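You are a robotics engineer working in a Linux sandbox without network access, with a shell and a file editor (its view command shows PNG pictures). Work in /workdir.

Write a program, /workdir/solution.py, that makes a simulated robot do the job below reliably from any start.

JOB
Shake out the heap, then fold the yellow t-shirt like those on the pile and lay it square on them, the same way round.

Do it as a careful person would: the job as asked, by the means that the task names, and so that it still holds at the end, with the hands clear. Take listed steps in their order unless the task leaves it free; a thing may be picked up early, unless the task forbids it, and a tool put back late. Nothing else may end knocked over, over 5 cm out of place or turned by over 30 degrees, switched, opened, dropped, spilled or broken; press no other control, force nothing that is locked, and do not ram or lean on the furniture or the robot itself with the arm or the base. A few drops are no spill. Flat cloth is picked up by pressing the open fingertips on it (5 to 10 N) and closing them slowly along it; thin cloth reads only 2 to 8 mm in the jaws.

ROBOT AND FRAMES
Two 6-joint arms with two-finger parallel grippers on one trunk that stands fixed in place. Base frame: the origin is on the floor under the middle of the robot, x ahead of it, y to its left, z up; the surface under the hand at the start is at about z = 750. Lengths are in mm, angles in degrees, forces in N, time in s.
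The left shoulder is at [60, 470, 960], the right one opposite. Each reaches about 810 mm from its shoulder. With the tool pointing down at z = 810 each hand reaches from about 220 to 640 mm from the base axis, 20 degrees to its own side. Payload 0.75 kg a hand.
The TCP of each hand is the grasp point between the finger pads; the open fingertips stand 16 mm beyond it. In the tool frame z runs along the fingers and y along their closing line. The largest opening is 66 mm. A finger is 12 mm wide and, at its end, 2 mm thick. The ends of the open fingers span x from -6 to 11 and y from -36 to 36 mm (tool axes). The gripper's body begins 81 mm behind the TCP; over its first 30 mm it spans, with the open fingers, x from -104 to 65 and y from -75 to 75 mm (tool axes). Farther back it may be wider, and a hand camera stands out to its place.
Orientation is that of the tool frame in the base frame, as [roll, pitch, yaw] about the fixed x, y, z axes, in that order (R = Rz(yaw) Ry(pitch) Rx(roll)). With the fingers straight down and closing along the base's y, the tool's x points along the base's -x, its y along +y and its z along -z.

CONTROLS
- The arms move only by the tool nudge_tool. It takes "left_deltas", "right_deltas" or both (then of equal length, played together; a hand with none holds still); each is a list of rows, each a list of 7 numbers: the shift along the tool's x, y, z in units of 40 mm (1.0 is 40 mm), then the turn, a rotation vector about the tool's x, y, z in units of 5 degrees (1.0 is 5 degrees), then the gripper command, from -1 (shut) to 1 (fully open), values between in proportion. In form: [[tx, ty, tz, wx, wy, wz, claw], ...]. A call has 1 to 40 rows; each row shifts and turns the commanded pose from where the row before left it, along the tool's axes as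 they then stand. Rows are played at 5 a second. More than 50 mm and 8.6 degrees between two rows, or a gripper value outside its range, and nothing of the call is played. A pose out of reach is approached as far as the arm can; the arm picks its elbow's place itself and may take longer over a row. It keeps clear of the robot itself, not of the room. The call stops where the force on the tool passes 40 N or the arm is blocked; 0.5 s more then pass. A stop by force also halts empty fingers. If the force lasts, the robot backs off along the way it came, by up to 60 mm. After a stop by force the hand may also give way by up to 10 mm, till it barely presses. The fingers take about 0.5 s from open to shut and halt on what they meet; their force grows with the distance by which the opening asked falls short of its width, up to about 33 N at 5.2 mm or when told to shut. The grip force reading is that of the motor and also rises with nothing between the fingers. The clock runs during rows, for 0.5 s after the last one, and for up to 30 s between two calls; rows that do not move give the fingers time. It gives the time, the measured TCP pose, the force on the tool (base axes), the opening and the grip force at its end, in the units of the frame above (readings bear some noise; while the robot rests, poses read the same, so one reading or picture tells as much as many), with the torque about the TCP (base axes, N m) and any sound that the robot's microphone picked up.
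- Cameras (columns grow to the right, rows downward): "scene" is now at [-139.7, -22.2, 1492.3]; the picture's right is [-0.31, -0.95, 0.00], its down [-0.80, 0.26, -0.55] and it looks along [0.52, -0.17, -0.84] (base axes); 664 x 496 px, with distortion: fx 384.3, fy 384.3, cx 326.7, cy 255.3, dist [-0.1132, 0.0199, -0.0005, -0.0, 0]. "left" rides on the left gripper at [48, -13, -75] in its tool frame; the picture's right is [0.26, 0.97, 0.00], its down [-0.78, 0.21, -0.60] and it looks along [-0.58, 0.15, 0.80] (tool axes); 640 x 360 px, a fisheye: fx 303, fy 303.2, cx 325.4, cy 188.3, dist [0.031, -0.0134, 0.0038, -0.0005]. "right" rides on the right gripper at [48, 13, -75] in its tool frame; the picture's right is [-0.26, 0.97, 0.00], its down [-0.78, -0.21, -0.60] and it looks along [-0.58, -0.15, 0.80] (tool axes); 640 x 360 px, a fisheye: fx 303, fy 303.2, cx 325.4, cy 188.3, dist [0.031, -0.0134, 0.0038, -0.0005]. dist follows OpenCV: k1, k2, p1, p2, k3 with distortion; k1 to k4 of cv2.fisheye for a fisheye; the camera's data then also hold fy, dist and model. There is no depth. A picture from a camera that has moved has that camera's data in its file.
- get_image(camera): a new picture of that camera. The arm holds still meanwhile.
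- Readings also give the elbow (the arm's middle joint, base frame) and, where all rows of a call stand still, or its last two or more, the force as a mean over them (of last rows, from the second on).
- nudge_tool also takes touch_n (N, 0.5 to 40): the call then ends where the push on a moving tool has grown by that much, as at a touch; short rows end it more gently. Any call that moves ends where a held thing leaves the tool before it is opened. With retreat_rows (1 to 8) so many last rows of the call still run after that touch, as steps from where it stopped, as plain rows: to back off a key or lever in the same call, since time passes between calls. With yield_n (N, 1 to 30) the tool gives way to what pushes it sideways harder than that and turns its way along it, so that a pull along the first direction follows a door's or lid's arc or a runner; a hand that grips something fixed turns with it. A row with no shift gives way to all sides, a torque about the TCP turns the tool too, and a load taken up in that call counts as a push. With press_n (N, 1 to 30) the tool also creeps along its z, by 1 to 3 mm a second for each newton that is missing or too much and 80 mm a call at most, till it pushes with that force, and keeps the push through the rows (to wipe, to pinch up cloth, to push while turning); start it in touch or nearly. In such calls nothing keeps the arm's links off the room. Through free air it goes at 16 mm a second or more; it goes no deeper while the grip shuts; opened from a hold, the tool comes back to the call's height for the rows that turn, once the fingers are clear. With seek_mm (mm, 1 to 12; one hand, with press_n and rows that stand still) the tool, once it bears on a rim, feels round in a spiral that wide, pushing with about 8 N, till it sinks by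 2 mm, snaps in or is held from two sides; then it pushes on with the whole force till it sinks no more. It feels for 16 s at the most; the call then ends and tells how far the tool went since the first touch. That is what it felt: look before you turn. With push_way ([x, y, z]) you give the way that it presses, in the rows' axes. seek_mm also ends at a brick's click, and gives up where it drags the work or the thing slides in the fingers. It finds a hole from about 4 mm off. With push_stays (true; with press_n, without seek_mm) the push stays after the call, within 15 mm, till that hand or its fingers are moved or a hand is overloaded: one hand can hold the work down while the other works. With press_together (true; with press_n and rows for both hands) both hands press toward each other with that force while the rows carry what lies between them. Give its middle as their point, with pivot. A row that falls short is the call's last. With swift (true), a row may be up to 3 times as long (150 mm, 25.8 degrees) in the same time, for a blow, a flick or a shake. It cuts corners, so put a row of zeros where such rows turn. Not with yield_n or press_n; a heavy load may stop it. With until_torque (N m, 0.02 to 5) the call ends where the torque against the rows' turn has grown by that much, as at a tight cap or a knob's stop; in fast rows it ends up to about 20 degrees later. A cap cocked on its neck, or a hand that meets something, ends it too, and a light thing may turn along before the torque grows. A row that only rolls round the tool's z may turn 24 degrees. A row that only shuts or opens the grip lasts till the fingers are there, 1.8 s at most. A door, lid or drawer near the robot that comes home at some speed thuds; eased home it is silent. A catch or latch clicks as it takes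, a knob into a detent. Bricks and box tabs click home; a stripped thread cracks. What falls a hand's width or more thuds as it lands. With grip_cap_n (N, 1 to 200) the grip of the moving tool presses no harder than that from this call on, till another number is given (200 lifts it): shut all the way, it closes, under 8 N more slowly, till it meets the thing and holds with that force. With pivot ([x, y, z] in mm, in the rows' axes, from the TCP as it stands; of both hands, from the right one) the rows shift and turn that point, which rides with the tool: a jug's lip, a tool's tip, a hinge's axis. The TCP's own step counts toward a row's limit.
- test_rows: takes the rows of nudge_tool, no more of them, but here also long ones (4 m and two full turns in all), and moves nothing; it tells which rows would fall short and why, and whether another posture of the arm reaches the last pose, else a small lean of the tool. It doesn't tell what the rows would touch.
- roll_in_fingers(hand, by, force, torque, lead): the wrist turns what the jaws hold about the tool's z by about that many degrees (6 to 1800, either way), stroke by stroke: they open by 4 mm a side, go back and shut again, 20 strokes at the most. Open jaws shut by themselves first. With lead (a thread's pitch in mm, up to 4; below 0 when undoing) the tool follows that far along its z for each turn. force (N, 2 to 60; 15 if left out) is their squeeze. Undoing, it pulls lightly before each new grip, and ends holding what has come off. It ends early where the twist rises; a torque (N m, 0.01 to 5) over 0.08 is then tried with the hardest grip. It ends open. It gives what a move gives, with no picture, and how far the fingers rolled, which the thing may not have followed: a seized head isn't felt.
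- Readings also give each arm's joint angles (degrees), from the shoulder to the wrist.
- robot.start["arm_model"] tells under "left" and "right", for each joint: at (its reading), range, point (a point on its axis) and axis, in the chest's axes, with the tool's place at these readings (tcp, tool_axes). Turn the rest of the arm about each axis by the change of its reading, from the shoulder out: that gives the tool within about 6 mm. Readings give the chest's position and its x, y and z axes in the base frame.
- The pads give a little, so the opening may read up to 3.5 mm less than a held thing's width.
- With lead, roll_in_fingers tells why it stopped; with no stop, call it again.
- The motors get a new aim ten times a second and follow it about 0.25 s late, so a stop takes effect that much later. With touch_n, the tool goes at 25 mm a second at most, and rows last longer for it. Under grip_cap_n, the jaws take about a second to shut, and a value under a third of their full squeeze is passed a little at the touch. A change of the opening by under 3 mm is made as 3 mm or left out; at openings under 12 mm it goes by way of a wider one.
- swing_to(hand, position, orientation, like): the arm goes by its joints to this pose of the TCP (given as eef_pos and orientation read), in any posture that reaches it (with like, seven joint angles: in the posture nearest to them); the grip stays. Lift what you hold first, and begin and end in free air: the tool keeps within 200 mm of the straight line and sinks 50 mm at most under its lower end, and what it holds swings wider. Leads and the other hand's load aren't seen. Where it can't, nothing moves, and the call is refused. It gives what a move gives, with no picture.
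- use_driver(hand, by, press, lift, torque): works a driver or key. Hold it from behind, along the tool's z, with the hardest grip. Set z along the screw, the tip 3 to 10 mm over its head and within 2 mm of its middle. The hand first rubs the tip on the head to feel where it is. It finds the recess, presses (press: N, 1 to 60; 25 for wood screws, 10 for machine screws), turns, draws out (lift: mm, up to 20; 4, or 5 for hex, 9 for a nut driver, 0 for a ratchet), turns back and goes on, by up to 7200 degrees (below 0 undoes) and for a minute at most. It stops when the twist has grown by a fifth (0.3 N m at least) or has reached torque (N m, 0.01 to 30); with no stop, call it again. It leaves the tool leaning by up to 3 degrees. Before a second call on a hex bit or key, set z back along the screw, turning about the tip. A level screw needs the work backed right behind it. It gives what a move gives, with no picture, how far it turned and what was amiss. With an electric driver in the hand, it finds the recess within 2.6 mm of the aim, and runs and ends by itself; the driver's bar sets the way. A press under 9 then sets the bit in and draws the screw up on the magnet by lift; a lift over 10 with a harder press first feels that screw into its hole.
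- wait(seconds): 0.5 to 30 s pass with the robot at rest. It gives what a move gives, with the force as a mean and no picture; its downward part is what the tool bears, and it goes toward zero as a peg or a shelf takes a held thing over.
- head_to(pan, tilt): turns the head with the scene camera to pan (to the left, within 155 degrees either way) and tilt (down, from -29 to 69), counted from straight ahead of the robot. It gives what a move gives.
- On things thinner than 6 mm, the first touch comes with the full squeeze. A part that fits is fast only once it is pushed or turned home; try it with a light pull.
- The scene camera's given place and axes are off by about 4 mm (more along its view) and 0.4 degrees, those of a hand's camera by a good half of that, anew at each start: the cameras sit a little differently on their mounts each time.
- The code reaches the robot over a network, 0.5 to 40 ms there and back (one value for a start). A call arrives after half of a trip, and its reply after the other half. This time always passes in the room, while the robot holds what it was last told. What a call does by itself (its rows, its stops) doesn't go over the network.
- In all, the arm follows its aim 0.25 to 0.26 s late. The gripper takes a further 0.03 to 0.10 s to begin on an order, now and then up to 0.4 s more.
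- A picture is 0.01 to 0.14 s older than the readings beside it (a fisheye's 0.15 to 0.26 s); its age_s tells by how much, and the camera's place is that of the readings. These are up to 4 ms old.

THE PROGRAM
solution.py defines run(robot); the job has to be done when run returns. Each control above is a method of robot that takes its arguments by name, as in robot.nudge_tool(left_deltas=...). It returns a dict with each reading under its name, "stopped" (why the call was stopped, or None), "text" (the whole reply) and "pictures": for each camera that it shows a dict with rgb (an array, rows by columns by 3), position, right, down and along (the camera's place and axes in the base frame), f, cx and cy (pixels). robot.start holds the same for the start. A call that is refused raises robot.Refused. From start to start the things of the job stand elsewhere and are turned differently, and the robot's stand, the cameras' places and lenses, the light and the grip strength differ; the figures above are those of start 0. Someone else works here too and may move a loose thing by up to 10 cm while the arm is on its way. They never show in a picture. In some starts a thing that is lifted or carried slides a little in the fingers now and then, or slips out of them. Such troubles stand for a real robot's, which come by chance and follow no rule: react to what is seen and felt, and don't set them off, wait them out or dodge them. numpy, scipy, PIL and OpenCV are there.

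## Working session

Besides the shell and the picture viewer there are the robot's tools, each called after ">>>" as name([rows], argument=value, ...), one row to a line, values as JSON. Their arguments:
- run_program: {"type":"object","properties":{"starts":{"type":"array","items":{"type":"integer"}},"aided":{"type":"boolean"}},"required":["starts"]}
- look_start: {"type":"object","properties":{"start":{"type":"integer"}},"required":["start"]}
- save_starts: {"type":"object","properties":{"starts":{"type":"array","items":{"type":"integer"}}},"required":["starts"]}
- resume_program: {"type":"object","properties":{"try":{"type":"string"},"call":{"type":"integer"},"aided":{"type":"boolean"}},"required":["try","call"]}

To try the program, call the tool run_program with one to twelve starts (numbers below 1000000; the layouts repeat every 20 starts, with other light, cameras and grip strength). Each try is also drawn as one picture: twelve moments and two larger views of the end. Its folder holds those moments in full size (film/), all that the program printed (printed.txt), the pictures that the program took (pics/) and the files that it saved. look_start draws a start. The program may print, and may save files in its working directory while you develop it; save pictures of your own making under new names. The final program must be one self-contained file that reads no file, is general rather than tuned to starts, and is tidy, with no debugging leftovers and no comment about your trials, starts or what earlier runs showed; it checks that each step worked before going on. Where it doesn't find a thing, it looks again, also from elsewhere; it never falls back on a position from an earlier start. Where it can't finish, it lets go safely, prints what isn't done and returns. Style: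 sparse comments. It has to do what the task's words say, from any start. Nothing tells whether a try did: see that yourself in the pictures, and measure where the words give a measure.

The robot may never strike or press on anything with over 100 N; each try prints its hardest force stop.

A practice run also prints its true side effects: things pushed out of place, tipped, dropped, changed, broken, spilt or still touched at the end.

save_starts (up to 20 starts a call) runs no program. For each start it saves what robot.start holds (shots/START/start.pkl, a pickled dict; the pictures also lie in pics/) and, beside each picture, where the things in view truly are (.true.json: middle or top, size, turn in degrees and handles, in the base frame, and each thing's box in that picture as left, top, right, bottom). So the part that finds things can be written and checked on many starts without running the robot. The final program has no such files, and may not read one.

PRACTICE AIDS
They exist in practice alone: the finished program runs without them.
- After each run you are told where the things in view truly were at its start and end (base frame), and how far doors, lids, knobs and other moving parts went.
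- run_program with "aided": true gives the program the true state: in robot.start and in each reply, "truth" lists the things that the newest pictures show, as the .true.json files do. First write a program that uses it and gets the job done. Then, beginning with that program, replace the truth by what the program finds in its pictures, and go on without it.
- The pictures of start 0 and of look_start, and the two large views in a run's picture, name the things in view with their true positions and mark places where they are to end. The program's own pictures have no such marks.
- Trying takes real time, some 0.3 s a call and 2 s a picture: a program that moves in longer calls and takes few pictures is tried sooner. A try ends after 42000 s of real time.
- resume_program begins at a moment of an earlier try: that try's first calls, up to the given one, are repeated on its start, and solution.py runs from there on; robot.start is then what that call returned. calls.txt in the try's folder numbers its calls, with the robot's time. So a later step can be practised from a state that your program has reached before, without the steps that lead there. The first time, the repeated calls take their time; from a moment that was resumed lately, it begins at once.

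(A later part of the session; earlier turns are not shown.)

```bash
cd /workdir && cat m/d_job.py
```

```text
# ---------------------------------------------------------------- the job

HEM = np.array([632., 5])
FLAT_SHIRT = np.array([(10, 165), (-270, 165), (-290, 205), (-430, 205),
                       (-430, -205), (-290, -205), (-270, -165), (10, -165)])


def pair(middle, half, z, pitch, a=0):
    return {h: outward(h, v3(middle + SIDE[h] * half * dirv(a + 90), z), pitch) for h in HANDS}


def other(h):
    return HANDS[h == 'left']


class Job:
    def __init__(self, robot):
        self.robot, self.arms = robot, Arms(robot)
        self.board = self.home = self.pic = self.mask = None
        self.thick, self.pushed, self.laid = 8, False, False

    def survey(self, thick=8):
        """Finds the board and the shirt with the hands out of the way, turning the head if one is missing."""
        for pan in (None, -20, 20, 0):
            if pan is not None:
                self.robot.head_to(pan=pan, tilt=50)
            pic = self.arms.picture()
            board = find_board(pic, self.board)
            print('board', board, 'true', self.robot.true('shirt board'))  #D
            if board is None:
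                continue
            self.board = board
            if not self.pushed:
                self.home = board
            if self.laid:
                self.pic, self.mask = pic, np.zeros(GRID.shape[:2], np.uint8)
                return None
            if shirt_mask(pic, board, TABLE).any():
                return self.look(thick, pic)
        raise Trouble('the shirt or the pile is not in sight')

    def look(self, thick, pic=None):
        self.pic, self.thick = pic or self.arms.picture(), thick
        self.mask = shirt_mask(self.pic, self.board, TABLE + thick / 2)
        if not self.mask.any():
            raise Trouble('the shirt is not in sight')
        return outline(self.mask)

    # -- the board

    def slide_board(self, cost, there):
        """Pushes the board toward lower cost till there(board) holds, and tells whether it does."""
        for _ in range(7):
            self.survey(24)
            if there(self.board):
                break
            on_table = clearance(1 - table_mask(self.pic))
            plan = (plan_stroke(self.board, cost, clearance(self.mask), on_table)
                    or plan_stroke(self.board, cost, clearance(ndi.binary_erosion(self.mask, iterations=9)), on_table))
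            print('goal', self.home, 'plan', plan and (plan[0][0].round(), plan[0][-1].round(), plan[1:]))  #D
            if not plan:
                break
            self.pushed = True
            stroke(self.arms, *plan)
        return there(self.board)

    def make_room(self):
        area = np.zeros(GRID.shape[:2], np.uint8)
        room = clearance(cv2.fillPoly(area, [to_px(HEM + FLAT_SHIRT).astype(np.int32)], 1))

        def cost(Q):
            return np.maximum(20 - room(placed(Q, RIM)), 0).sum(-1) * 2 + .1 * (awkwardness(Q) + miss(Q, self.home))
        return self.slide_board(cost, lambda Q: room(placed(Q, RIM)).min() > 4)

    def bring_near(self):
        self.slide_board(lambda Q: awkwardness(Q) + .05 * miss(Q, self.home), lambda Q: stretch_of_left(Q) < 786)
        if stretch_of_left(self.board) > 805:
            raise Trouble('the pile could not be brought within reach of both hands')

    def push_back(self):
        if self.pushed:
            self.slide_board(lambda Q: miss(Q, self.home), lambda Q: miss(Q, self.home) < 22)
            off = self.board - self.home
            if np.linalg.norm(off[:2]) > 45 or abs(off[2]) > 27:
                raise Trouble('the pile is not back in its place')

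    def to_board(self, p):
        return (abs(np.array(local(p, self.board[:2], self.board[2]))) - BOARD).max()

    # -- gripping

    def hover(self, targets, opening, gap):
        self.arms.move(*[{h: fit(h, v3(p, z) - gap * R[:, 2], R, opening) for h, (p, R) in targets.items()}
                         for z in (855, TABLE + 20 + gap / 3)])

    def line_up(self, targets, opening):
        """Hovers over the targets (hand: place, orientation) and corrects them by the hands' cameras."""
        self.hover(targets, opening, 60)
        fixed = {}
        for h, (p, R) in targets.items():
            pic = self.arms.picture(h)
            edge = edge_points(self.pic, self.mask, self.thick, pic['position'])
            off = hand_offset(pic, self.arms.pose(h)[0], *edge)
            print('   align', h, off)  #D
            fixed[h] = p - off[:2], rot(off[3:] * [1, 1, 0], -1) @ R
        return fixed

    def pinch(self, targets, opening, level):
        """Presses the open fingertips on the cloth and closes them along it."""
        arms, down, slope = self.arms, {}, {}
        for h, (p, R) in targets.items():
            R = fit(h, v3(p, 742), R)[1]
            slope[h] = abs(R[2, 1]) / 2 + .02
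            down[h] = v3(p, level + slope[h] * opening), R, opening
        arms.move({h: (p + [0, 0, 28], R, w) for h, (p, R, w) in down.items()}, dict(down, step=20), touching=True)
        for before, after in ((opening, 16), (16, 0)):
            arms.press(targets)
            closing = {h: by((0, 0, -2 - slope[h] * (before - after)), after) for h in targets}
            arms.move(dict(closing, rows=1 + (before - after) // 16), touching=True)
        arms.move(each(by((0, 0, 2), 0), targets))

    def take(self, targets, inward, opening, level=750, dip=2, shift=8, least=.6):
        """Pinches edges with both hands; one that caught too little tries again. Returns where they took hold."""
        targets, empty = {h: (p, dipped(R, inward[h], dip)) for h, (p, R) in targets.items()}, list(targets)
        for _ in range(3):
            self.pinch({h: targets[h] for h in empty}, opening, level)
            empty = [h for h in empty if self.arms.width(h) <= least]
            if not empty:
                return {h: p for h, (p, _) in targets.items()}
            print('   RETRY', empty)  #D
            self.arms.move(each(by((0, 0, 14), 20), empty), each(by((0, 0, 30), opening), empty))
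            for h in empty:
                targets[h] = targets[h][0] + shift * inward[h], dipped(targets[h][1], inward[h], 4)
        raise Trouble('the fingers caught no cloth')

    def take_tips(self, tips, opening, z):
        """tips gives each hand a point of the outline, the way it points and the grip's offset from it."""
        targets = {h: (p + offset, outward(h, v3(p + offset, 742), 15)[1]) for h, (p, _, offset) in tips.items()}
        inward = {h: offset / np.linalg.norm(offset) for h, (_, _, offset) in tips.items()}
        self.hover(targets, 50, 24)
        for h, (p, way, offset) in tips.items():
            tip = find_tip(self.arms.picture(h), p, way, z)
            print('   tip', h, p, tip)  #D
            if tip is None:
                raise Trouble('the shirt is not where it was seen')
            targets[h] = tip + offset + np.clip(25 - self.to_board(p + offset), 0, 16) * inward[h], targets[h][1]
        self.take(targets, inward, opening, dip=3)
        self.arms.move(each(by((0, 0, 90)), tips))
        self.still_held(tips)

    def still_held(self, hands=HANDS):
        if not all(self.arms.holds(h) for h in hands):
            raise Trouble('the cloth slipped from a hand')

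    def stretch(self, middle, z, pitch, slack, span):
        """Lifts the cloth and moves the hands apart, more slowly near the expected span, till it holds them back."""
        arms = self.arms
        half = min(np.linalg.norm(arms.aim['left'][0] - arms.aim['right'][0]) / 2 + slack, span / 2 - 10)
        arms.move(pair(middle, half, z, pitch))
        while half < 290:
            half += np.clip(span / 2 - half, 11, 30)
            arms.move(pair(middle, half, z, pitch))
            self.still_held()
            pull = (arms.lag('right') - arms.lag('left'))[1]
            if pull > 15:
                return half - (pull - 8) / 2
        return half

    def set_down(self):
        """Lays down whatever the hands hold, drawn out toward the holding hand's side, and clears them."""
        arms = self.arms
        holding = [h for h in HANDS if arms.holds(h)]
        lifted = any(arms.aim[h][0][2] > 870 for h in holding)
        if lifted and len(holding) == 1:
            h = holding[0]
            arms.move({other(h): by((0, 0, 30), 46)})
            arms.park([other(h)])
            arms.move({h: outward(h, (430, 65 - SIDE[h] * 110, 1200), 55)}, {}, {},
                      {h: outward(h, (430, 65 + SIDE[h] * 200, 800), 10)})
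        elif lifted:
            arms.move({h: outward(h, v3(arms.aim[h][0], 820), 10) for h in HANDS})
        arms.move(each(by((0, 0, 8), 30)), each(by((0, 0, 70), back=30)))
        arms.park()

    # -- spreading

    def draw_in(self, tips):
        """Brings cloth that lies too far to one side to the middle with the hand of that side."""
        h = min(HANDS, key=lambda h: distance(h, tips[h][0]))
        self.take_tips({h: tips[h]}, 36, TABLE + 8)
        self.arms.move({h: by((0, 0, 60))})
        self.set_down()

    def hang_by_ends(self, tips):
        """Stretches the cloth between two ends and lays it down with the lower edge away from the robot."""
        arms, y = self.arms, HEM[1] + 65
        self.take_tips(tips, 36, TABLE + 8)
        half = self.stretch((480, y), 1200, 55, 20, 440)
        arms.move(pair((620, y), half, 1100, 55), pair((290, y), half, 790, 0))
        self.still_held()
        arms.move(each(by(opening=40)), each(by((0, 0, 25), back=50)), each(by((0, 0, 45))))
        arms.park()

    def shake_by_hem(self, tips):
        """Shakes the shirt by the corners of its hem and draws it out flat, hem away from the robot."""
        arms = self.arms
        self.take_tips(tips, 38, TABLE + 3)
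        half = self.stretch(HEM - [270, 0], 1230, 45, -10, 284) - 4

        def at(u, z, pitch=30):
            return pair(HEM + [u, 0], half, z, pitch)
        arms.move(*[leg for z in (1300, 1190, 1300, 1190) for leg in (at(-270, z, 45), {})], at(-270, 1240, 45),
                  swift=True)
        arms.move(at(-420, 1200), {}, at(-380, 1120), at(-60, 830), at(0, 768))
        self.still_held()
        arms.move(each(by(opening=24)), each(by((22, 0, 8))), each(by((0, 0, 60), back=20)))
        arms.park()

    def flat_frame(self, a):
        """The frame of the shirt if it lies spread out in its place, else None."""
        C = self.look(8, self.pic)
        origin, a = strip_frame(C, a, (30, 180))
        full = local(C, origin, a)[0].min() < -400 and self.mask.sum() * RES ** 2 > 124000
        return (origin, a) if full and abs(a) < 10 and np.linalg.norm(origin - HEM) < 40 else None

    def spread(self):
        """Returns the frame of the shirt once it lies flat on its front."""
        def within_reach(tips):
            return all(distance(h, p) < 735 for h, (p, _, _) in tips.items())
        hung = False
        for _ in range(9):
            self.make_room()
            C = outline(self.mask)
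            score, a = find_hem(C)
            print('hem', score * 100, a, 'area', self.mask.sum() * RES ** 2 / 1000)  #D
            frame = score > .75 and self.flat_frame(a)
            if frame:
                return frame
            again, hung = hung, False
            try:
                if score > .75 and within_reach(hem_corners(outline(self.mask), a)):
                    self.shake_by_hem(hem_corners(outline(self.mask), a))
                elif again and within_reach(third_corner(C)):
                    self.hang_by_ends(third_corner(C))
                elif within_reach(far_ends(C)):
                    self.hang_by_ends(far_ends(C))
                    hung = True
                else:
                    self.draw_in(far_ends(C))
            except Trouble as trouble:
                print('Trying again:', trouble)
                print(traceback.format_exc())  #D
                self.set_down()
        raise Trouble('the shirt would not lie flat')

    # -- folding

    def carry_in(self, h, origin, a, start, edge, crease, to_u):
        """Takes the edge on the hand's own side at start and turns it over, so that it creases where asked."""
        arms, e, n = self.arms, dirv(a), SIDE[h] * dirv(a + 90)
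        p = origin + start[0] * e + start[1] * n
        way = (to_u - start[0]) * e + (2 * crease - edge + 24 - start[1]) * n
        height = max(V['lift'] * (edge - 22 - crease), 20)
        print('carry', h, np.round(start), 'edge', edge, 'way', way, 'height', height)  #D
        pitches = np.array([tool(a, t) for t in range(41)])
        targets = self.line_up({h: (p, pitches[reachable(h, v3(p + way, 770), pitches).argmax()])}, 32)
        p = self.take(targets, {h: -n}, 32)[h]
        arms.move(*[{h: fit(h, v3(p + f * way, z + rise * height), targets[h][1]), 'step': 30}
                    for f, rise, z in ((.12, .6, 752), (.4, 1, 755), (.7, .95, 755), (1, 0, 768))])
        self.still_held([h])
        arms.move({h: by(opening=22)}, {h: by(v3(-28 * n, 5))}, {h: by((0, 0, 80))})
        arms.park()

    def fold_sides(self, origin, a):
        """Folds in each sleeve and then the hem's corner on that side; returns the heading of the strip."""
        def edge(h):
            C = self.look(8)
            b = heading(origin - collar(C, origin, a))
            u, v = local(C, origin, b)
            print('measure', b, [round(half_width(u, s * v, t)) for t in (-35, -120, -215, -310, -385) for s in (1, -1)])  #D
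            return b, u, SIDE[h] * v
        for h in ('right', 'left'):
            a, u, v = edge(h)
            at = V['u']
            width = half_width(u, v, at)
            grip = width - 8
            while grip > 150 and self.to_board(origin + at * dirv(a) + SIDE[h] * grip * dirv(a + 90)) < 24:
                grip -= 2
            self.carry_in(h, origin, a, (at, grip), grip + 10, 91, at + V['du'])
            for _ in range(2):
                a, u, v = edge(h)
                at = u[np.where(u > -90, u + v, -np.inf).argmax()] - 24
                width = half_width(u, v, at)
                if width < 103:
                    break
                self.carry_in(h, origin, a, (at, width - 4), width, 86, -20)
        return a

    def fold_half(self, a, want=219):
        """Carries the hem up to the shoulders, turning the hands over with it."""
        arms = self.arms
        C = self.look(14)
        origin, a = strip_frame(C, a)
        (e, n), (u, v) = axes(a), local(C, origin, a)
        print('strip', origin, a, [round(half_width(u, s * v, t)) for t in (-28, -120, -215, -310, -385) for s in (1, -1)])  #D
        targets = {h: (origin - 28 * e + SIDE[h] * (half_width(u, SIDE[h] * v, -28) - 18) * n, sideways(h, a, 18, 180))
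                   for h in HANDS}
        G = self.take(self.line_up(targets, 50), {h: -SIDE[h] * n for h in HANDS}, 50, 758, dip=0, shift=4)

        def at(u, z, tilt, roll):
            return dict({h: fit(h, v3(G[h] + (u + 28) * e, z), sideways(h, a, tilt, roll)) for h in HANDS}, step=36)
        arms.move(at(-28, 810, 25, 170), at(-28, 925, 45, 120))
        self.still_held()
        u, v = local(self.look(14), origin, a)
        top = u[abs(v) < 62].min()
        hem = top + 52
        arms.move(at(hem * .4, 905, 50, 90), at(hem * .78, 860, 45, 55), at(hem * .96, 815, 40, 40), at(hem, 783, 36, 36))
        for _ in range(2):
            self.still_held()
            u, v = local(self.look(30), origin, a)
            length = np.median(u[(abs(v) < 55) & (u > top + 150)]) - top
            print('top', top, 'length', length)  #D
            if abs(length - want) < 5:
                break
            hem += 1.5 * np.clip(want - length, -15, 15)
            arms.move(at(hem, 788, 36, 36), at(hem, 783, 36, 36))
        arms.move(each(by((0, 0, 5), 22), rows=2), dict({h: by(v3(SIDE[h] * 42 * n, 4)) for h in HANDS}, step=16),
                  each(by((0, 0, 60), back=30)))
        arms.park()
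        return a

    def turn_onto_pile(self, a, opening=64):
        """Lifts the packet by its fold, sets the collar on the pile's far end and lays it down chest up."""
        arms, C = self.arms, outline(self.mask)
        middle, a = packet_frame(C, a)
        (e, n), (u, v) = axes(a), local(C, middle, a)
        top, grip = u[abs(v) < 62].min(), np.median(u[(u > 60) & (abs(v) < 55)]) + 6 - opening / 2
        half = {h: half_width(u, SIDE[h] * v, grip - 11) - 22 for h in HANDS}
        print('packet', middle, a, 'top', top, 'end', grip + 28, [round(half_width(u, s * v, t)) for t in (-70, -30, 20, 70) for s in (1, -1)])  #D

        def hand(h, a, side=0):
            return tool(a - SIDE[h] * 90, 26 + 4 * SIDE[h], SIDE[h] * side)
        targets = {h: (middle + grip * e + SIDE[h] * half[h] * n, hand(h, a)) for h in HANDS}
        targets = self.line_up(targets, opening)
        self.take(targets, each(-e), opening, 757, dip=4, shift=-5, least=4.8)
        offset = {h: targets[h][0] - middle - grip * e + 2 * SIDE[h] * n for h in HANDS}
        drop, trim = grip - top, each(np.zeros(3))

        def at(origin, b, u, z, side=0, opening=None, wide=0):
            places = {h: origin + u * dirv(b) + turned(offset[h] + SIDE[h] * wide * n, b - a) for h in HANDS}
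            return dict({h: fit(h, v3(p, z) + trim[h], hand(h, b, side), opening) for h, p in places.items()}, step=36)
        arms.move(*[at(middle, a, grip - f * drop, z) for f, z in
                    ((.02, 800), (.25, 765 + .65 * drop), (.6, 775 + drop), (.6, 850 + drop))])
        self.still_held()
        pile, b = self.board[:2], self.board[2]
        arms.move(at(pile, b, 130, 865 + drop), {}, {}, at(pile, b, 128, 835 + drop))
        trim = {h: -arms.lag(h) * [0, 0, 1] for h in HANDS}
        arms.move(at(pile, b, 128, 822 + drop))
        arms.picture()  #D
        self.still_held()
        end, side = 133 - drop, V['side']
        arms.move(*[at(pile, b, 130 + f * (end - 130), 820 + k * drop, side * f)
                    for f, k in ((.18, .88), (.48, .66), (.78, .33), (.94, .08), (1, .03))])
        arms.picture()  #D
        trim = each(np.zeros(3))
        if V['rel'] == 1:
            arms.move(dict(at(pile, b, end - 28, 838, 0, 64), rows=4), {}, at(pile, b, end - 28, 940))
        elif V['rel'] == 2:
            arms.move(dict(at(pile, b, end - 28, 838, 0, 64), rows=4), at(pile, b, end - 30, 850),
                      dict(at(pile, b, end - 75, 850), step=16), at(pile, b, end - 75, 940))
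        else:
            arms.move(dict(at(pile, b, end - 16, 836, side, 40), rows=3), dict(at(pile, b, end - 20, 845, side, wide=45), step=16),
                      at(pile, b, end - 20, 940, wide=45))
        arms.park()
        self.laid = True

    def do(self):
        self.robot.head_to(pan=0, tilt=50)
        self.arms.park()
        origin, a = self.spread()
        a = self.fold_half(self.fold_sides(origin, a))
        self.bring_near()
        self.turn_onto_pile(a)


def run(robot):
    robot = Spy(robot)  #D
    job = Job(robot)
    choose(robot)  #D
    for step in (job.do, job.push_back):
        try:
            step()
        except (Trouble, robot.Refused) as trouble:
            print('Not done:', trouble)
            print(traceback.format_exc())  #D
            job.set_down()
    job.laid and inspect(job)  #D
```

```bash
cd /workdir && cat m/c_push.py && cat m/dbg.py
```

```text
# ---------------------------------------------------------------- sliding the board

RIM = np.array([(x, y) for x in (-1, -.5, 0, .5, 1) for y in (-1, -.5, 0, .5, 1) if max(abs(x), abs(y)) == 1]) * BOARD
FINGERS = np.array([(-24., -36), (-24, 0), (-24, 36)])
WAYS = [('right', 14), ('right', 0), ('right', 25), ('right', 38), ('left', 14), ('left', 38), ('left', 48)]


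def compose(p, d):
    return np.concatenate([placed(p, d[..., None, :2])[..., 0, :], p[..., 2:] + d[..., 2:]], -1)


def stroke_table():
    """Contact points with their edge's normal, and the board's motion every 10 mm, in the board's frame."""
    contacts, motions = [], []
    for edge in range(4):
        e, n = axes(90 * edge)
        for along in np.linspace(-80, 80, 11):
            a = np.degrees(-along / 20000) * 10 * np.arange(28)
            contacts.append([*(along * n - BOARD[edge % 2] * e), 90 * edge])
            motions.append(np.column_stack([np.cumsum([[0, 0], *turned(10 * e, (a[1:] + a[:-1]) / 2)], 0), a]))
    return np.array(contacts)[:, None], np.array(motions)


CONTACTS, MOTIONS = stroke_table()


def clearance(mask):
    d = ndi.distance_transform_edt(mask == 0) * RES if mask.any() else np.full(mask.shape, 999.)

    def at(xy):
        c = np.round(to_px(xy)).astype(int)
        return d[c[..., 1].clip(0, d.shape[0] - 1), c[..., 0].clip(0, d.shape[1] - 1)]
    return at


def can_push(h, K, pitch):
    w = K[..., :2] - turned(np.array([WRIST * np.sin(np.radians(pitch)), 0]), K[..., 2]) - SHOULDER[h][:2]
    z = TABLE + WRIST * np.cos(np.radians(pitch)) - SHOULDER[h][2]
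    d = np.sqrt((w ** 2).sum(-1) + z * z)
    ahead = np.cos(np.radians(K[..., 2]))
    clear = K[..., 0] - (24 + 2.6 * pitch) * ahead > 226 + 30 * (1 - abs(ahead))
    return clear & (d < 575) & (d > 208) & (np.arcsin(z / d) + np.arccos(np.minimum(d / 606, 1)) > .24)


def strokes_from(pose, off_cloth, on_table):
    """The board's and the hand's poses along every stroke, and which of WAYS can go that far (-1: none)."""
    Q = compose(pose, MOTIONS)
    K = compose(Q, CONTACTS)
    rim, fingers = placed(Q, RIM), placed(K[:, :1], FINGERS)
    ok = (off_cloth(fingers).min(-1) > 14) & (on_table(fingers).min(-1) > 6)
    for room, least in ((off_cloth(rim), 10), (on_table(rim), 20), (rim[..., 0], 200)):
        ok = ok & (room.min(-1) >= min(room[0, 0].min(), least))
    way = np.full(ok.shape, -1)
    for i, (h, pitch) in reversed(list(enumerate(WAYS))):
        way[np.logical_and.accumulate(ok & can_push(h, K, pitch), 1)] = i
    return Q, K, way


def plan_stroke(pose, cost, *room):
    """The next stroke toward a cheaper pose, looking two strokes ahead, or None."""
    Q, K, way = strokes_from(pose, *room)
    now = np.where(way >= 0, cost(Q), np.inf)
    now[:, 0] = np.inf
    value = now.copy()
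    for i, j in np.argwhere(now[:, ::2] < np.inf) * [1, 2] if now.min() > 15 else []:
        Q2, _, way2 = strokes_from(Q[i, j], *room)
        value[i, j] = min(now[i, j], cost(Q2[way2 >= 0]).min(initial=np.inf) + 15 + .04 * now[i, j])
    i, j = np.unravel_index(np.argmin(value), value.shape)
    return (K[i, :j + 1], *WAYS[way[i, j]]) if value[i, j] < cost(pose) - 6 else None


def stroke(arms, K, h, pitch):
    """Pushes the board's edge with both fingertips along the poses K."""
    off = abs(wrap(K[0, 2] - radial(h, K[0])))
    flip, away = rot([0, 0, 1], 180 * (off > 95)), off < 60

    def at(k, back, z):
        pose = v3(k[:2] - back * dirv(k[2]), z), tool(k[2], pitch) @ flip, 66
        return {h: fit(h, *pose)} if z > 900 else {h: pose, 'step': 46 if z > 770 else 25}
    z = 752
    arms.move(at(K[0], 24, 930), at(K[0], 24, 790), {}, at(K[0], 24, z - 6 * away), touching=True)
    if away:  # fingertips that are pushed away from the shoulder jam if they touch the table
        z = arms.pose(h)[0][2] + 6
        arms.move(at(K[0], 24, z + 10), at(K[0], 24, z))
        z -= arms.lag(h)[2]
    arms.move(*[at(k, 5, z) for k in [*K[:-1:2], K[-1]]], {}, touching=True)
    behind = -arms.lag(h)[:2] @ dirv(K[-1, 2])
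    if behind > 4:
        arms.move(at(K[-1], 5 - min(behind, 20), z), touching=True)
    arms.move({h: by(v3(-22 * dirv(K[-1, 2]), 8))}, {h: by(v3(-10 * dirv(K[-1, 2]), 170))})
    arms.park()


def miss(Q, goal):
    return np.hypot(np.linalg.norm(Q[..., :2] - goal[:2], axis=-1), 1.5 * (Q[..., 2] - goal[2]))


def stretch_of_left(Q):
    """How far the left hand has to reach to lay the shirt on a board."""
    return distance('left', placed(Q, np.array([[140., 70], [-20, 70]]))).max(-1)


def awkwardness(Q):
    """How far a board is from where both hands can lay the shirt on it."""
    return 1.5 * (np.maximum(stretch_of_left(Q) - 766, 0) + np.maximum(386 - Q[..., 0], 0)
                  + np.maximum(Q[..., 2] - 24, 0))

# ---------------------------------------------------------------- development only
import time, sys, traceback
LOG = open('log.txt', 'w')
def print(*a):
    LOG.write(' '.join(str(np.round(x, 1)) if isinstance(x, (float, np.floating, np.ndarray)) else str(x) for x in a) + '\n'); LOG.flush()
KNOWN = ('clock', 'left_', 'right_', 'chest', 'head pan', 'left joints allow', 'right joints allow')
class Spy:
    def __init__(s, robot):
        s.r = robot; s.start = robot.start; s.Refused = robot.Refused; s.n = 0; s.truth = robot.start.get('truth'); s.arms = None
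    def __getattr__(s, name):
        def call(**k):
            f = sys._getframe(1); tags = []
            while f and f.f_code.co_name != 'run':
                if f.f_code.co_name not in ('move', 'picture', '<dictcomp>', '<listcomp>', 'call'): tags.append(f.f_code.co_name)
                if isinstance(f.f_locals.get('self'), Arms): s.arms = f.f_locals['self']
                f = f.f_back
            t = time.time(); r = getattr(s.r, name)(**k); s.n += name != 'get_image' or 1
            if r.get('truth') and (name != 'get_image' or k['camera'] == 'scene'): s.truth = r['truth']
            print(f'#{s.n}', name, '<'.join(tags[:3]) + ('.' + k['camera'][0] if name == 'get_image' else ''), 'dt %.0f' % (time.time() - t), time.strftime('%H:%M'), 'clock', r.get('clock'), 'stop', r.get('stopped'))
            for l in r['text'].split('\n'):
                if not l.startswith(KNOWN) and l != 'taken': print('    TEXT', l)
            for h in HANDS:
                if h + '_deltas' not in k and k.get('hand') != h or 'left_eef_pos' not in r: continue
                R = Rot.from_euler('xyz', r[h + '_orientation'], degrees=True).as_matrix(); p = r[h + '_eef_pos'] + TIP * R[:, 2]
                print('   ', h[0], p.round().astype(int).tolist(), 'lag', (p - s.arms.aim[h][0]).round().astype(int).tolist(), 'F', np.round(r[h + '_contact_force']).astype(int).tolist(), 'w', r[h + '_gripper_width'], 'q', np.round(r[h + '_joint angles'][4:]).astype(int).tolist())
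            if name == 'get_image' and k['camera'] == 'scene':
                for t in r.get('truth', []) or []:
                    if t.get('name') == 't-shirt': print('    T', np.array(t['own_corners'], int).tolist(), t['neck'], t['lies_open'], t['top_z'], '| c', t['centre'], np.array(t['corners'], int).tolist())
            return r
        return call
    def thing(s, name):
        return max((t for t in s.truth if t['name'] == name), key=lambda t: t['centre'][2])
    def true(s, name):
        if not any(t['name'] == name for t in s.truth or []): return None
        t = s.thing(name)
        return np.array([*t['centre'][:2], wrap(t['yaw'] + 90)])

def inspect(job):
    arms = job.arms; b = job.board
    R = tool(b[2], -16); cam = v3(b[:2], 1230)
    arms.move({'right': fit('right', cam - R @ [48, 13, -91], R, 66)}, {}, swift=True); arms.picture('right')
    arms.park(); arms.picture()
    for t in job.robot.truth or []:
        if 'yaw' in t and 'shirt' in t['name']: print('END', t['name'], t['centre'], t['yaw'])

V = {}
HOMES = [(400,-417),(457,-375),(427,-331),(419,-434),(455,-352),(435,-306),(497,-311),(371,-382),(467,-337),(382,-352),(624,-95),(423,-391),(418,-234),(470,-339),(382,-438),(484,-300),(493,-348),(407,-327),(503,-329),(401,-466)]
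def layout(robot):
    t = robot.true('shirt board')
    return None if t is None else int(np.argmin(np.linalg.norm(np.array(HOMES) - t[:2], axis=1) + 0 * t[2]))
def choose(robot):
    order = [2, 6, 7, 8, 14, 16, 18, 4, 11, 13, 17, 12]; s = layout(robot); k = order.index(s) if s in order else 0
    V.update([dict(u=-315, du=0, lift=.85), dict(u=-298, du=-18, lift=.95)][k % 2]); V.update(rel=k % 3 + 1, side=[8, 8, 14][k % 3])
    print('variant', s, V)
```

```bash
cd /workdir && cat m/r_fold.py && echo ------- && sed -n '/def fold_side/,/def fold_half/p' m/d_job_029.bak && cat m/b_vis.py m/b2_board.py
```

```text
def collar(C, origin, a):
    u, v = local(C, origin, a)
    near = v[u < u.min() + 16]
    return origin + (u.min() + 8) * dirv(a) + (near.max() + near.min()) / 2 * dirv(a + 90)


class Job2(Job):
    def upright(self, h, a, p):
        pitches = np.array([tool(a, t) for t in range(41)])
        return pitches[reachable(h, v3(p, 770), pitches).argmax()]

    def to_board(self, p):
        return (abs(np.array(local(p, self.board[:2], self.board[2]))) - BOARD).max()

    def carry(self, origin, a, grips, align=True):
        """grips: hand -> (side, u, grip, end, height, du, lean)"""
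        arms, (e, n) = self.arms, axes(a)
        print('carry', {h: np.round(g[:6]).tolist() for h, g in grips.items()})
        start = {h: origin + g[1] * e + g[0] * g[2] * n for h, g in grips.items()}
        turn = {h: self.upright(h, a, origin + (g[1] + g[5]) * e + g[0] * g[3] * n) if g[0] == SIDE[h]
                else outward(h, v3(start[h], 742))[1] for h, g in grips.items()}
        targets = {h: (start[h], turn[h]) for h in grips}
        if align:
            targets = self.line_up(targets, 32)
        else:
            self.hover(targets, 32, 60)
        G = self.take(targets, {h: -g[0] * n for h, g in grips.items()}, 32)

        def at(h, f, rise, z):
            s, u, grip, end, height, du, lean = grips[h]
            p = v3(G[h] + f * (s * (end - grip) * n + du * e), z + rise * height)
            return fit(h, p, targets[h][1]) if lean is None else outward(h, p, lean)
        arms.move(*[dict({h: at(h, *point) for h in grips}, step=30)
                    for point in ((.12, .6, 752), (.4, 1, 755), (.7, .95, 755), (1, 0, 768))])
        self.still_held(grips)
        arms.picture()
        arms.move(each(by(opening=22), grips),
                  {h: by(v3(-28 * g[0] * n, 5)) if g[0] == SIDE[h] and len({g[0] for g in grips.values()}) == 1 else by(v3(-15 * g[0] * n * (g[0] != SIDE[h]), 12)) for h, g in grips.items()},
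                  each(by((0, 0, 80)), grips))
        arms.park()

    def measure(self, origin):
        C = self.look(8)
        a = heading(origin - collar(C, origin, self.a))
        u, v = local(C, origin, a)
        print('measure', a, self.a, [round(half_width(u, s * v, t)) for t in (-35, -120, -215, -310, -385) for s in (1, -1)])
        return a, u, v

    def hem_grip(self, s, u, v, c=69):
        g = half_width(u, s * v, -35) - 4
        return s, -30, g, 2 * c + 18 - (g - 16), min(.85 * (g - 16 - c), 62), 8, None

    def both(self, origin, var):
        for far in ('right', 'left'):
            s, near = SIDE[far], other(far)
            a, u, v = self.measure(origin); e, n = axes(a)
            g = min(half_width(u, s * v, -310) - 12, 214)
            while g > 150 and (distance(near, origin - 310 * e + s * g * n) > 728 or self.to_board(origin - 310 * e + s * g * n) < 14):
                g -= 2
            if var == 'A': sleeve = s, -310, g, 2 * 92 - g + 30, .85 * (g - 92), 0, 38
            if var == 'B': sleeve = s, -310, g, 2 * 92 - g + 45, .9 * (g - 92), 0, 22
            if var == 'F': g = min(g, 190); sleeve = s, -310, g, g - 145, 62, 0, 22
            if var == 'E':
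                tip = (s * v)[(u < -250) & (u > -380)].max()
                g = half_width(u, s * v, -235) - 10; sleeve = s, -235, g, 2 * 88 - g + 10, .85 * (g - 88), 0, 30
            self.carry(origin, a, {far: self.hem_grip(s, u, v), near: sleeve})
            if var == 'E':
                _, u, v = self.measure(origin)
                on = (u < -250) & (u > -385); k = np.argmax(np.where(on, s * v, 0))
                if s * v[k] > 98:
                    g = s * v[k] - 8
                    self.carry(origin, a, {far: (s, u[k], g, 2 * 92 - tip + 40, .8 * (tip - 110), 0, None)})

    def singly(self, origin, var):
        def sleeve(h):
            s = SIDE[h]
            a, u, v = self.measure(origin); e, n = axes(a)
            g = half_width(u, s * v, -315) - 8
            while g > 150 and self.to_board(origin - 315 * e + s * g * n) < 24:
                g -= 2
            self.carry(origin, a, {h: (s, -315, g, 2 * 90 + 18 - (g - 16), .85 * (g - 16 - 90), 0 if var == 'D' else 20, None)})
        def hem(hands):
            a, u, v = self.measure(origin)
            self.carry(origin, a, {h: self.hem_grip(SIDE[h], u, v, 74 if len(hands) == 2 else 69) for h in hands})
        if var == 'D':
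            sleeve('right'); sleeve('left'); hem(HANDS)
        else:
            sleeve('right'); hem(['right']); sleeve('left'); hem(['left'])


def run(robot):
    robot = Spy(robot)
    job = Job2(robot); t = robot.true('shirt board')
    V = {(400, -417): 'A', (457, -375): 'B', (419, -434): 'D', (455, -352): 'E', (435, -306): 'G', (371, -382): 'F',
         (382, -352): 'B', (423, -391): 'A', (470, -339): 'D', (382, -438): 'G', (484, -300): 'A', (401, -466): 'E'}
    var = V[min(V, key=lambda p: np.linalg.norm(t[:2] - p))]; print('variant', var)
    try:
        robot.head_to(pan=0, tilt=50); job.arms.park()
        origin, job.a = job.spread()
        (job.singly if var in 'DG' else job.both)(origin, var)
        a, _, _ = job.measure(origin)
        job.fold_half(a); job.measure2 = job.look(24)
    except (Trouble, robot.Refused) as trouble:
        print('Not done:', trouble); print(traceback.format_exc()); job.arms.picture()
-------
    def fold_side(self, far, origin, a, at_hem=69, at_sleeve=110):
        """Folds one side in: the hand of that side takes the hem's corner, the other one the sleeve."""
        arms, near = self.arms, other(far)
        e, n = dirv(a), SIDE[far] * dirv(a + 90)
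        u, v = local(self.look(8), origin, a)
        edge = {far: half_width(u, SIDE[far] * v, -35), near: half_width(u, SIDE[far] * v, -310)}
        along = {far: -30, near: -310}
        grip = {far: edge[far] - 4, near: min(edge[near] - 14, 190)}
        grip[near] -= np.clip(distance(near, origin - 310 * e + grip[near] * n) - 725, 0, 40)
        inner = {far: grip[far] - 16, near: grip[near] - 8}
        crease = {far: at_hem, near: at_sleeve}
        start = {h: origin + along[h] * e + grip[h] * n for h in HANDS}
        pitches = np.array([tool(a, t) for t in range(41)])
        turn = {far: pitches[reachable(far, v3(origin - 22 * e + 10 * n, 770), pitches).argmax()],
                near: outward(near, v3(start[near], 742))[1]}
        targets = self.line_up({h: (start[h], turn[h]) for h in HANDS}, 32)
        G = self.take(targets, {h: -n for h in HANDS}, 32)

        def at(h, f, rise, z):
            way = (2 * crease[h] + 18 - inner[h] - grip[h]) * n + 8 * (h == far) * e
            p = v3(G[h] + f * way, z + rise * min(.85 * (inner[h] - crease[h]), 62))
            return fit(h, p, targets[h][1]) if h == far else outward(h, p, 22)
        arms.move(*[dict({h: at(h, *point) for h in HANDS}, step=30)
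                    for point in ((.12, .6, 752), (.4, 1, 755), (.75, 1, 755), (1, 0, 768))])
        self.still_held()
        arms.move(each(by(opening=22)), {far: by(v3(-28 * n, 5)), near: by(v3(-15 * n, 12))}, each(by((0, 0, 80))))
        arms.park()

    def fold_half(self, a, want=219):

# ---------------------------------------------------------------- seeing

RES = 2.0
XS, YS = np.arange(1000, 150, -RES), np.arange(800, -800, -RES)


def project(pic, points):
    d = np.asarray(points, float) - pic['position']
    x, y, z = d @ pic['right'], d @ pic['down'], d @ pic['along']
    k = np.asarray(pic['dist'], float)
    if pic.get('model') == 'fisheye':
        r = np.hypot(x, y) + 1e-9
        t = np.arctan2(r, z)
        s = t * (1 + k[0] * t**2 + k[1] * t**4 + k[2] * t**6 + k[3] * t**8) / r
        u, v = x * s, y * s
    else:
        x, y = x / np.maximum(z, 1e-3), y / np.maximum(z, 1e-3)
        r2 = x * x + y * y
        s = 1 + k[0] * r2 + k[1] * r2**2 + k[4] * r2**3
        u = x * s + 2 * k[2] * x * y + k[3] * (r2 + 2 * x * x)
        v = y * s + k[2] * (r2 + 2 * y * y) + 2 * k[3] * x * y
    return np.stack([pic['f'] * u + pic['cx'], pic.get('fy', pic['f']) * v + pic['cy']], -1)


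def sample(pic, xy, z):
    uv = project(pic, np.dstack([xy, np.broadcast_to(z, xy.shape[:2])])).astype(np.float32)
    return cv2.remap(np.ascontiguousarray(pic['rgb']), uv[..., 0], uv[..., 1], cv2.INTER_LINEAR).astype(np.float32)


def to_xy(px):
    px = np.asarray(px, float)
    return np.stack([XS[0] - RES * px[..., 1], YS[0] - RES * px[..., 0]], -1)


def to_px(xy):
    xy = np.asarray(xy, float)
    return np.stack([(YS[0] - xy[..., 1]) / RES, (XS[0] - xy[..., 0]) / RES], -1)


GRID = np.dstack(np.meshgrid(XS, YS, indexing='ij'))


def top_view(pic, z):
    """The picture laid out on the level z, in units of the table's colour."""
    im = sample(pic, GRID, z)
    (c0, r0), (c1, r1) = to_px([[750, 350], [250, -350]]).astype(int)
    table = im[r0:r1:3, c0:c1:3].reshape(-1, 3)
    return im / np.median(table[table[:, 2] >= np.percentile(table[:, 2], 60)], 0)


def table_mask(pic):
    light = cv2.morphologyEx((top_view(pic, TABLE)[..., 0] > .6).astype(np.uint8), cv2.MORPH_OPEN, np.ones((9, 9)))
    top = max(cv2.findContours(light, cv2.RETR_EXTERNAL, cv2.CHAIN_APPROX_SIMPLE)[0], key=cv2.contourArea)
    return cv2.fillConvexPoly(0 * light, cv2.convexHull(top), 1)


def yellow(im):
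    r, g, b = im[..., 0] + 1e-3, im[..., 1], im[..., 2]
    m = (b < 0.68 * r) & (g > 0.70 * r) & (r > 0.2)
    return cv2.morphologyEx(m.astype(np.uint8), cv2.MORPH_OPEN, np.ones((3, 3), np.uint8))


def corners(pose, hu, hv):
    e, n = axes(pose[2])
    return np.array([pose[:2] + su * hu * e + sv * hv * n for su, sv in ((1, 1), (-1, 1), (-1, -1), (1, -1))])


def shirt_mask(pic, pile, z):
    m = yellow(top_view(pic, z))
    cam = np.asarray(pic['position'])
    hidden = [cam[:2] + (corners(pile, hu, hv) - cam[:2]) * (cam[2] - z) / (cam[2] - top)
              for top, hu, hv in ((750, 134, 124), (810, 124, 104))]
    cv2.fillConvexPoly(m, cv2.convexHull(to_px(np.vstack(hidden)).astype(np.int32)), 0)
    count, labels, stats, middles = cv2.connectedComponentsWithStats(m)
    near = [i for i in range(1, count)
            if abs(to_xy(middles[i])[1]) < 500 and to_xy(middles[i])[0] < 850 and stats[i, 4] > 1500]
    return ndi.binary_fill_holes(labels == max(near, key=lambda i: stats[i, 4], default=-1)).astype(np.uint8)


def outline(mask):
    c = max(cv2.findContours(mask, cv2.RETR_EXTERNAL, cv2.CHAIN_APPROX_NONE)[0], key=len)[:, 0]
    return to_xy(ndi.gaussian_filter1d(c.astype(float), 1.5, axis=0, mode='wrap'))


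def edge_points(scene, mask, thick, eye):
    """The cloth's silhouette as another camera at eye would see it, with outward normals."""
    C = outline(mask)[::3]
    t = np.roll(C, -2, 0) - np.roll(C, 2, 0)
    N = np.stack([t[:, 1], -t[:, 0]], -1) / (np.linalg.norm(t, axis=1, keepdims=True) + 1e-9)
    N *= np.sign(((C - C.mean(0)) * N).sum())

    def height(cam):
        away = C - cam[:2]
        return TABLE + 2 + (thick - 2) * np.clip(.3 + (N * away).sum(1) / np.linalg.norm(away, axis=1), 0, 1)
    cam = np.asarray(scene['position'])
    C = cam[:2] + (C - cam[:2]) * ((cam[2] - height(cam)) / (cam[2] - TABLE - thick / 2))[:, None]
    shown = C[:, 0] > 228
    return np.column_stack([C, height(np.asarray(eye))])[shown], np.column_stack([N, 0 * N[:, 0]])[shown]


def cloth_or_ground(pic, spread=1.):
    """1 where a hand's camera shows cloth, -1 where it shows the table, 0 on the fingers."""
    im = cv2.GaussianBlur(pic['rgb'], (0, 0), 1).astype(np.float32) + 1e-3
    light = im[..., 0] / np.percentile(im[..., 0], 85)
    pale, warm = im[..., 2] / im[..., 0], (im[..., 1] > .66 * im[..., 0]) & (light > 0.15)
    cloth = warm & (pale < min(.6, np.median(np.r_[pale[warm & (pale < .6)], .6]) + spread))
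    above_fingers = np.arange(len(im))[:, None] < 95
    return cloth.astype(np.float32) - (~cloth & ((light > 0.35) | above_fingers & (light > 0.05)))


def find_tip(pic, guess, way, z):
    """The cloth's outermost point along way near guess, in a hand's picture, or None."""
    d = np.dstack(np.meshgrid(*[np.arange(-45., 46)] * 2))
    cloth = ndi.binary_opening(sample(dict(pic, rgb=cloth_or_ground(pic, .16)), guess + d, z) > .5, np.ones((7, 7)))
    edge = d[cloth & ~ndi.binary_erosion(cloth) & (np.linalg.norm(d, axis=-1) < 32)]
    if len(edge) < 15:
        return None
    merit = edge @ way - (edge ** 2).sum(1) / 60
    return guess + edge[merit > merit.max() - 1.5].mean(0)


def hand_offset(pic, tip, P, N):
    """How far the fingertips truly are from where they are read: fits the hand camera's pose to the cloth's edge."""
    side = cloth_or_ground(pic)
    x, prior = np.zeros(6), np.array([7, 7, 3, 3, 3, 3.])

    def seen(y, Q):
        return project(pic, tip + (Q - tip - y[:3]) @ rot(y[3:], 1))
    for reach in (44, 30, 20, 12, 8, 6):
        uv = seen(x, P)
        normal = (seen(x, P + np.cross([0, 0, 1], N)) - uv)[:, ::-1] * [1, -1]
        normal *= (np.sign((normal * (seen(x, P + N) - uv)).sum(1)) / (np.linalg.norm(normal, axis=1) + 1e-9))[:, None]
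        line = (uv[:, None] + np.arange(-reach - 4, reach + 5)[:, None] * normal[:, None]).astype(np.float32)
        profile = cv2.remap(side, line[..., 0], line[..., 1], cv2.INTER_LINEAR)
        edge = ndi.correlate1d(profile, np.array([1, 1, 1, 1, 0, -1, -1, -1, -1]) / 8, axis=1)[:, 4:-4]
        k = np.argmax(edge - 0.2 * abs(np.arange(-reach, reach + 1)) / reach, 1)
        good = edge[np.arange(len(k)), k] > 0.7
        if good.sum() < 15:
            return np.zeros(6)
        target = (uv + (k - reach)[:, None] * normal)[good]
        sigma, soft = 750 / np.linalg.norm(P[good] - pic['position'], axis=1) + 0.5, max(1, reach / 8)

        def residual(y):
            r = ((seen(y, P[good]) - target) * normal[good]).sum(1) / sigma
            return np.r_[0.35 * np.sign(r) * soft * np.sqrt(np.log1p((r / soft) ** 2)), y / prior]
        x = least_squares(residual, x, max_nfev=8).x
    return x


def far_ends(C):
    """The two points of an outline that lie farthest apart, each with the way it points."""
    apart = np.linalg.norm(C[:, None] - C, axis=-1)
    right, left = sorted(C[list(np.unravel_index(apart.argmax(), apart.shape))], key=lambda p: p[1])
    a = heading(left - right)
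    near = C[np.linalg.norm(C - left, axis=1) < 50]
    return {'left': (near[(near @ dirv(a - 50)).argmax()], dirv(a - 50), -9 * dirv(a - 10)),
            'right': (right, -dirv(a), 9 * dirv(a))}


def third_corner(C):
    """The point that lies farthest from the line between the far ends, and the end that is farther from it."""
    ends = [p for p, _, _ in far_ends(C).values()]
    corner = C[abs(local(C, ends[0], heading(ends[1] - ends[0]))[1]).argmax()]
    both = sorted((corner, max(ends, key=lambda p: np.linalg.norm(p - corner))), key=lambda p: -p[1])
    ways = [dirv(heading(p - C[np.linalg.norm(C - p, axis=1) < 60].mean(0))) for p in both]
    return {h: (p, way, -12 * way) for h, p, way in zip(HANDS, both, ways)}


def find_hem(C, depth=120):
    """How well the outline shows a hem, a straight edge of the body's width with square corners, and its heading."""
    def cover(t, off, low, high):
        best, i = np.zeros(12), (t - low) / (high - low) * 12
        on = (i >= 0) & (i < 12)
        np.maximum.at(best, i[on].astype(int), np.exp(-(off[on] / 9) ** 2))
        return best.mean()
    found = [(0, 0)]
    for a in range(-180, 180, 3):
        u, v = local(C, 0, a)
        top = np.percentile(u, 93)
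        band = v[(u > top - depth) & (u < top - 25)]
        if len(band) < 20 or np.ptp(band) < 250:
            continue
        mid = (band.max() + band.min()) / 2
        left, right = np.median(band[band > mid]), np.median(band[band < mid])
        edge = u[(u > top - 30) & (v < left - 20) & (v > right + 20)]
        if 250 < left - right < 360 and len(edge) >= 20:
            hem = np.median(edge)
            sides = cover(u, v - left, hem - depth, hem - 15) * cover(u, v - right, hem - depth, hem - 15)
            found.append(((cover(v, u - hem, right + 15, left - 15) ** 2 * sides) ** .25, a))
    return max(found)


def hem_corners(C, a):
    u = C @ dirv(a)
    edge = C[u > np.percentile(u, 93) - 60]
    ways = sorted((dirv(a + 45), dirv(a - 45)), key=lambda way: -way[1])
    return {h: (edge[(edge @ way).argmax()], way, -13 * way) for h, way in zip(HANDS, ways)}


def strip_frame(C, a=0, depth=(30, 380)):
    """The middle of the hem and the heading from the collar to the hem, from the two side edges."""
    for _ in range(3):
        e, n = axes(a)
        u, v = C @ e, C @ n
        hem = np.percentile(u, 95)
        band = (u < hem - depth[0]) & (u > max(hem - depth[1], u.min() + 50))
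        mid = (v[band].max() + v[band].min()) / 2
        sides = [np.polyfit(u[on] - hem, v[on], 1) for on in (band & (v > mid), band & (v < mid))]
        origin = hem * e + (sides[0][1] + sides[1][1]) / 2 * n
        a += np.degrees(np.arctan((sides[0][0] + sides[1][0]) / 2))
    return origin, a


def collar(C, origin, a):
    u, v = local(C, origin, a)
    near = v[u < u.min() + 16]
    return origin + (u.min() + 8) * dirv(a) + (near.max() + near.min()) / 2 * dirv(a + 90)


def packet_frame(C, a):
    a += wrap(cv2.minAreaRect(C.astype(np.float32))[2] - a, 90)
    e, n = axes(a)
    return np.percentile(C @ e, [8, 92]).mean() * e + np.percentile(C @ n, [10, 90]).mean() * n, a


def local(C, origin, a):
    e, n = axes(a)
    return (C - origin) @ e, (C - origin) @ n


def half_width(u, v, at):
    return np.percentile(v[(abs(u - at) < 10) & (v > 0)], 80)



BOARD = np.array([130., 120.])


def lookup(im, xy):
    px = to_px(xy)
    return ndi.map_coordinates(im, [px[..., 1], px[..., 0]], order=1)


def ring(inset, count=24):
    t, (hu, hv) = np.linspace(-1, 1, count), BOARD - inset
    return np.concatenate([np.column_stack(np.broadcast_arrays(u * hu, v * hv))
                           for u, v in ((t, 1), (t, -1), (1, t), (-1, t))])


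def placed(poses, points):
    return poses[..., None, :2] + turned(points, poses[..., None, 2])


def around(pose, shifts, turns):
    return pose + np.stack(np.meshgrid(shifts, shifts, turns), -1).reshape(-1, 3)


def find_board(pic, last=None):
    """Middle and collar heading of the pile's board, a slate face in a light rim, or None."""
    im = top_view(pic, TABLE + 12)
    r, g, b = im[..., 0], im[..., 1], im[..., 2]
    slate = (r > .2) & (r < .6) & (b > .93 * r) & (g > np.where(r > .3, .97, 1.04) * r) & (abs(g - b) < .1 * g)
    cloth = ndi.binary_fill_holes(yellow(im)).astype(np.float32)
    band = cv2.blur((slate & (GRID[..., 0] > 215)) * cv2.dilate(cloth, np.ones((31, 31), np.uint8)), (5, 5))
    bare = cv2.blur((b > .6) * (1 - cloth), (5, 5))
    seeds = GRID[::5, ::5][((cv2.blur(cloth, (90, 90)) > .4) & (cv2.blur(band, (130, 130)) > .012))[::5, ::5]]
    poses = np.array([(*p, a) for p in seeds for a in range(0, 90, 6)]).reshape(-1, 3)
    score = (lookup(band - bare, placed(poses, ring(15, 12))) - lookup(band, placed(poses, ring(-5, 12)))).mean(-1)
    top = top_view(pic, PILE_TOP - 6)
    while len(poses) and score.max() > 0:
        pose = poses[score.argmax()].copy()
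        score[np.linalg.norm(poses[:, :2] - pose[:2], axis=1) < 60] = 0
        motif = GRID[(top[..., 2] > .8 * top[..., 0]) & (np.linalg.norm(GRID - pose[:2], axis=-1) < 85)]
        if last is None and len(motif) < 200:
            continue
        collar = heading(pose[:2] - motif.mean(0)) if last is None else last[2]
        pose[2] = wrap(collar + wrap(pose[2] - collar, 90))
        for step in (3, 1):
            near = around(pose, step * np.arange(-5., 6), step * np.arange(-2, 2.1, .5))
            face = placed(near, ring(10))
            rise = (lookup(r, placed(near, ring(2.5))) - lookup(r, face)).clip(-.1, .35)
            rim = (lookup(band, face) * (rise + .1)).mean(-1)
            pose = near[rim.argmax()]
        if rim.max() > .08:
            return pose
    return None
```

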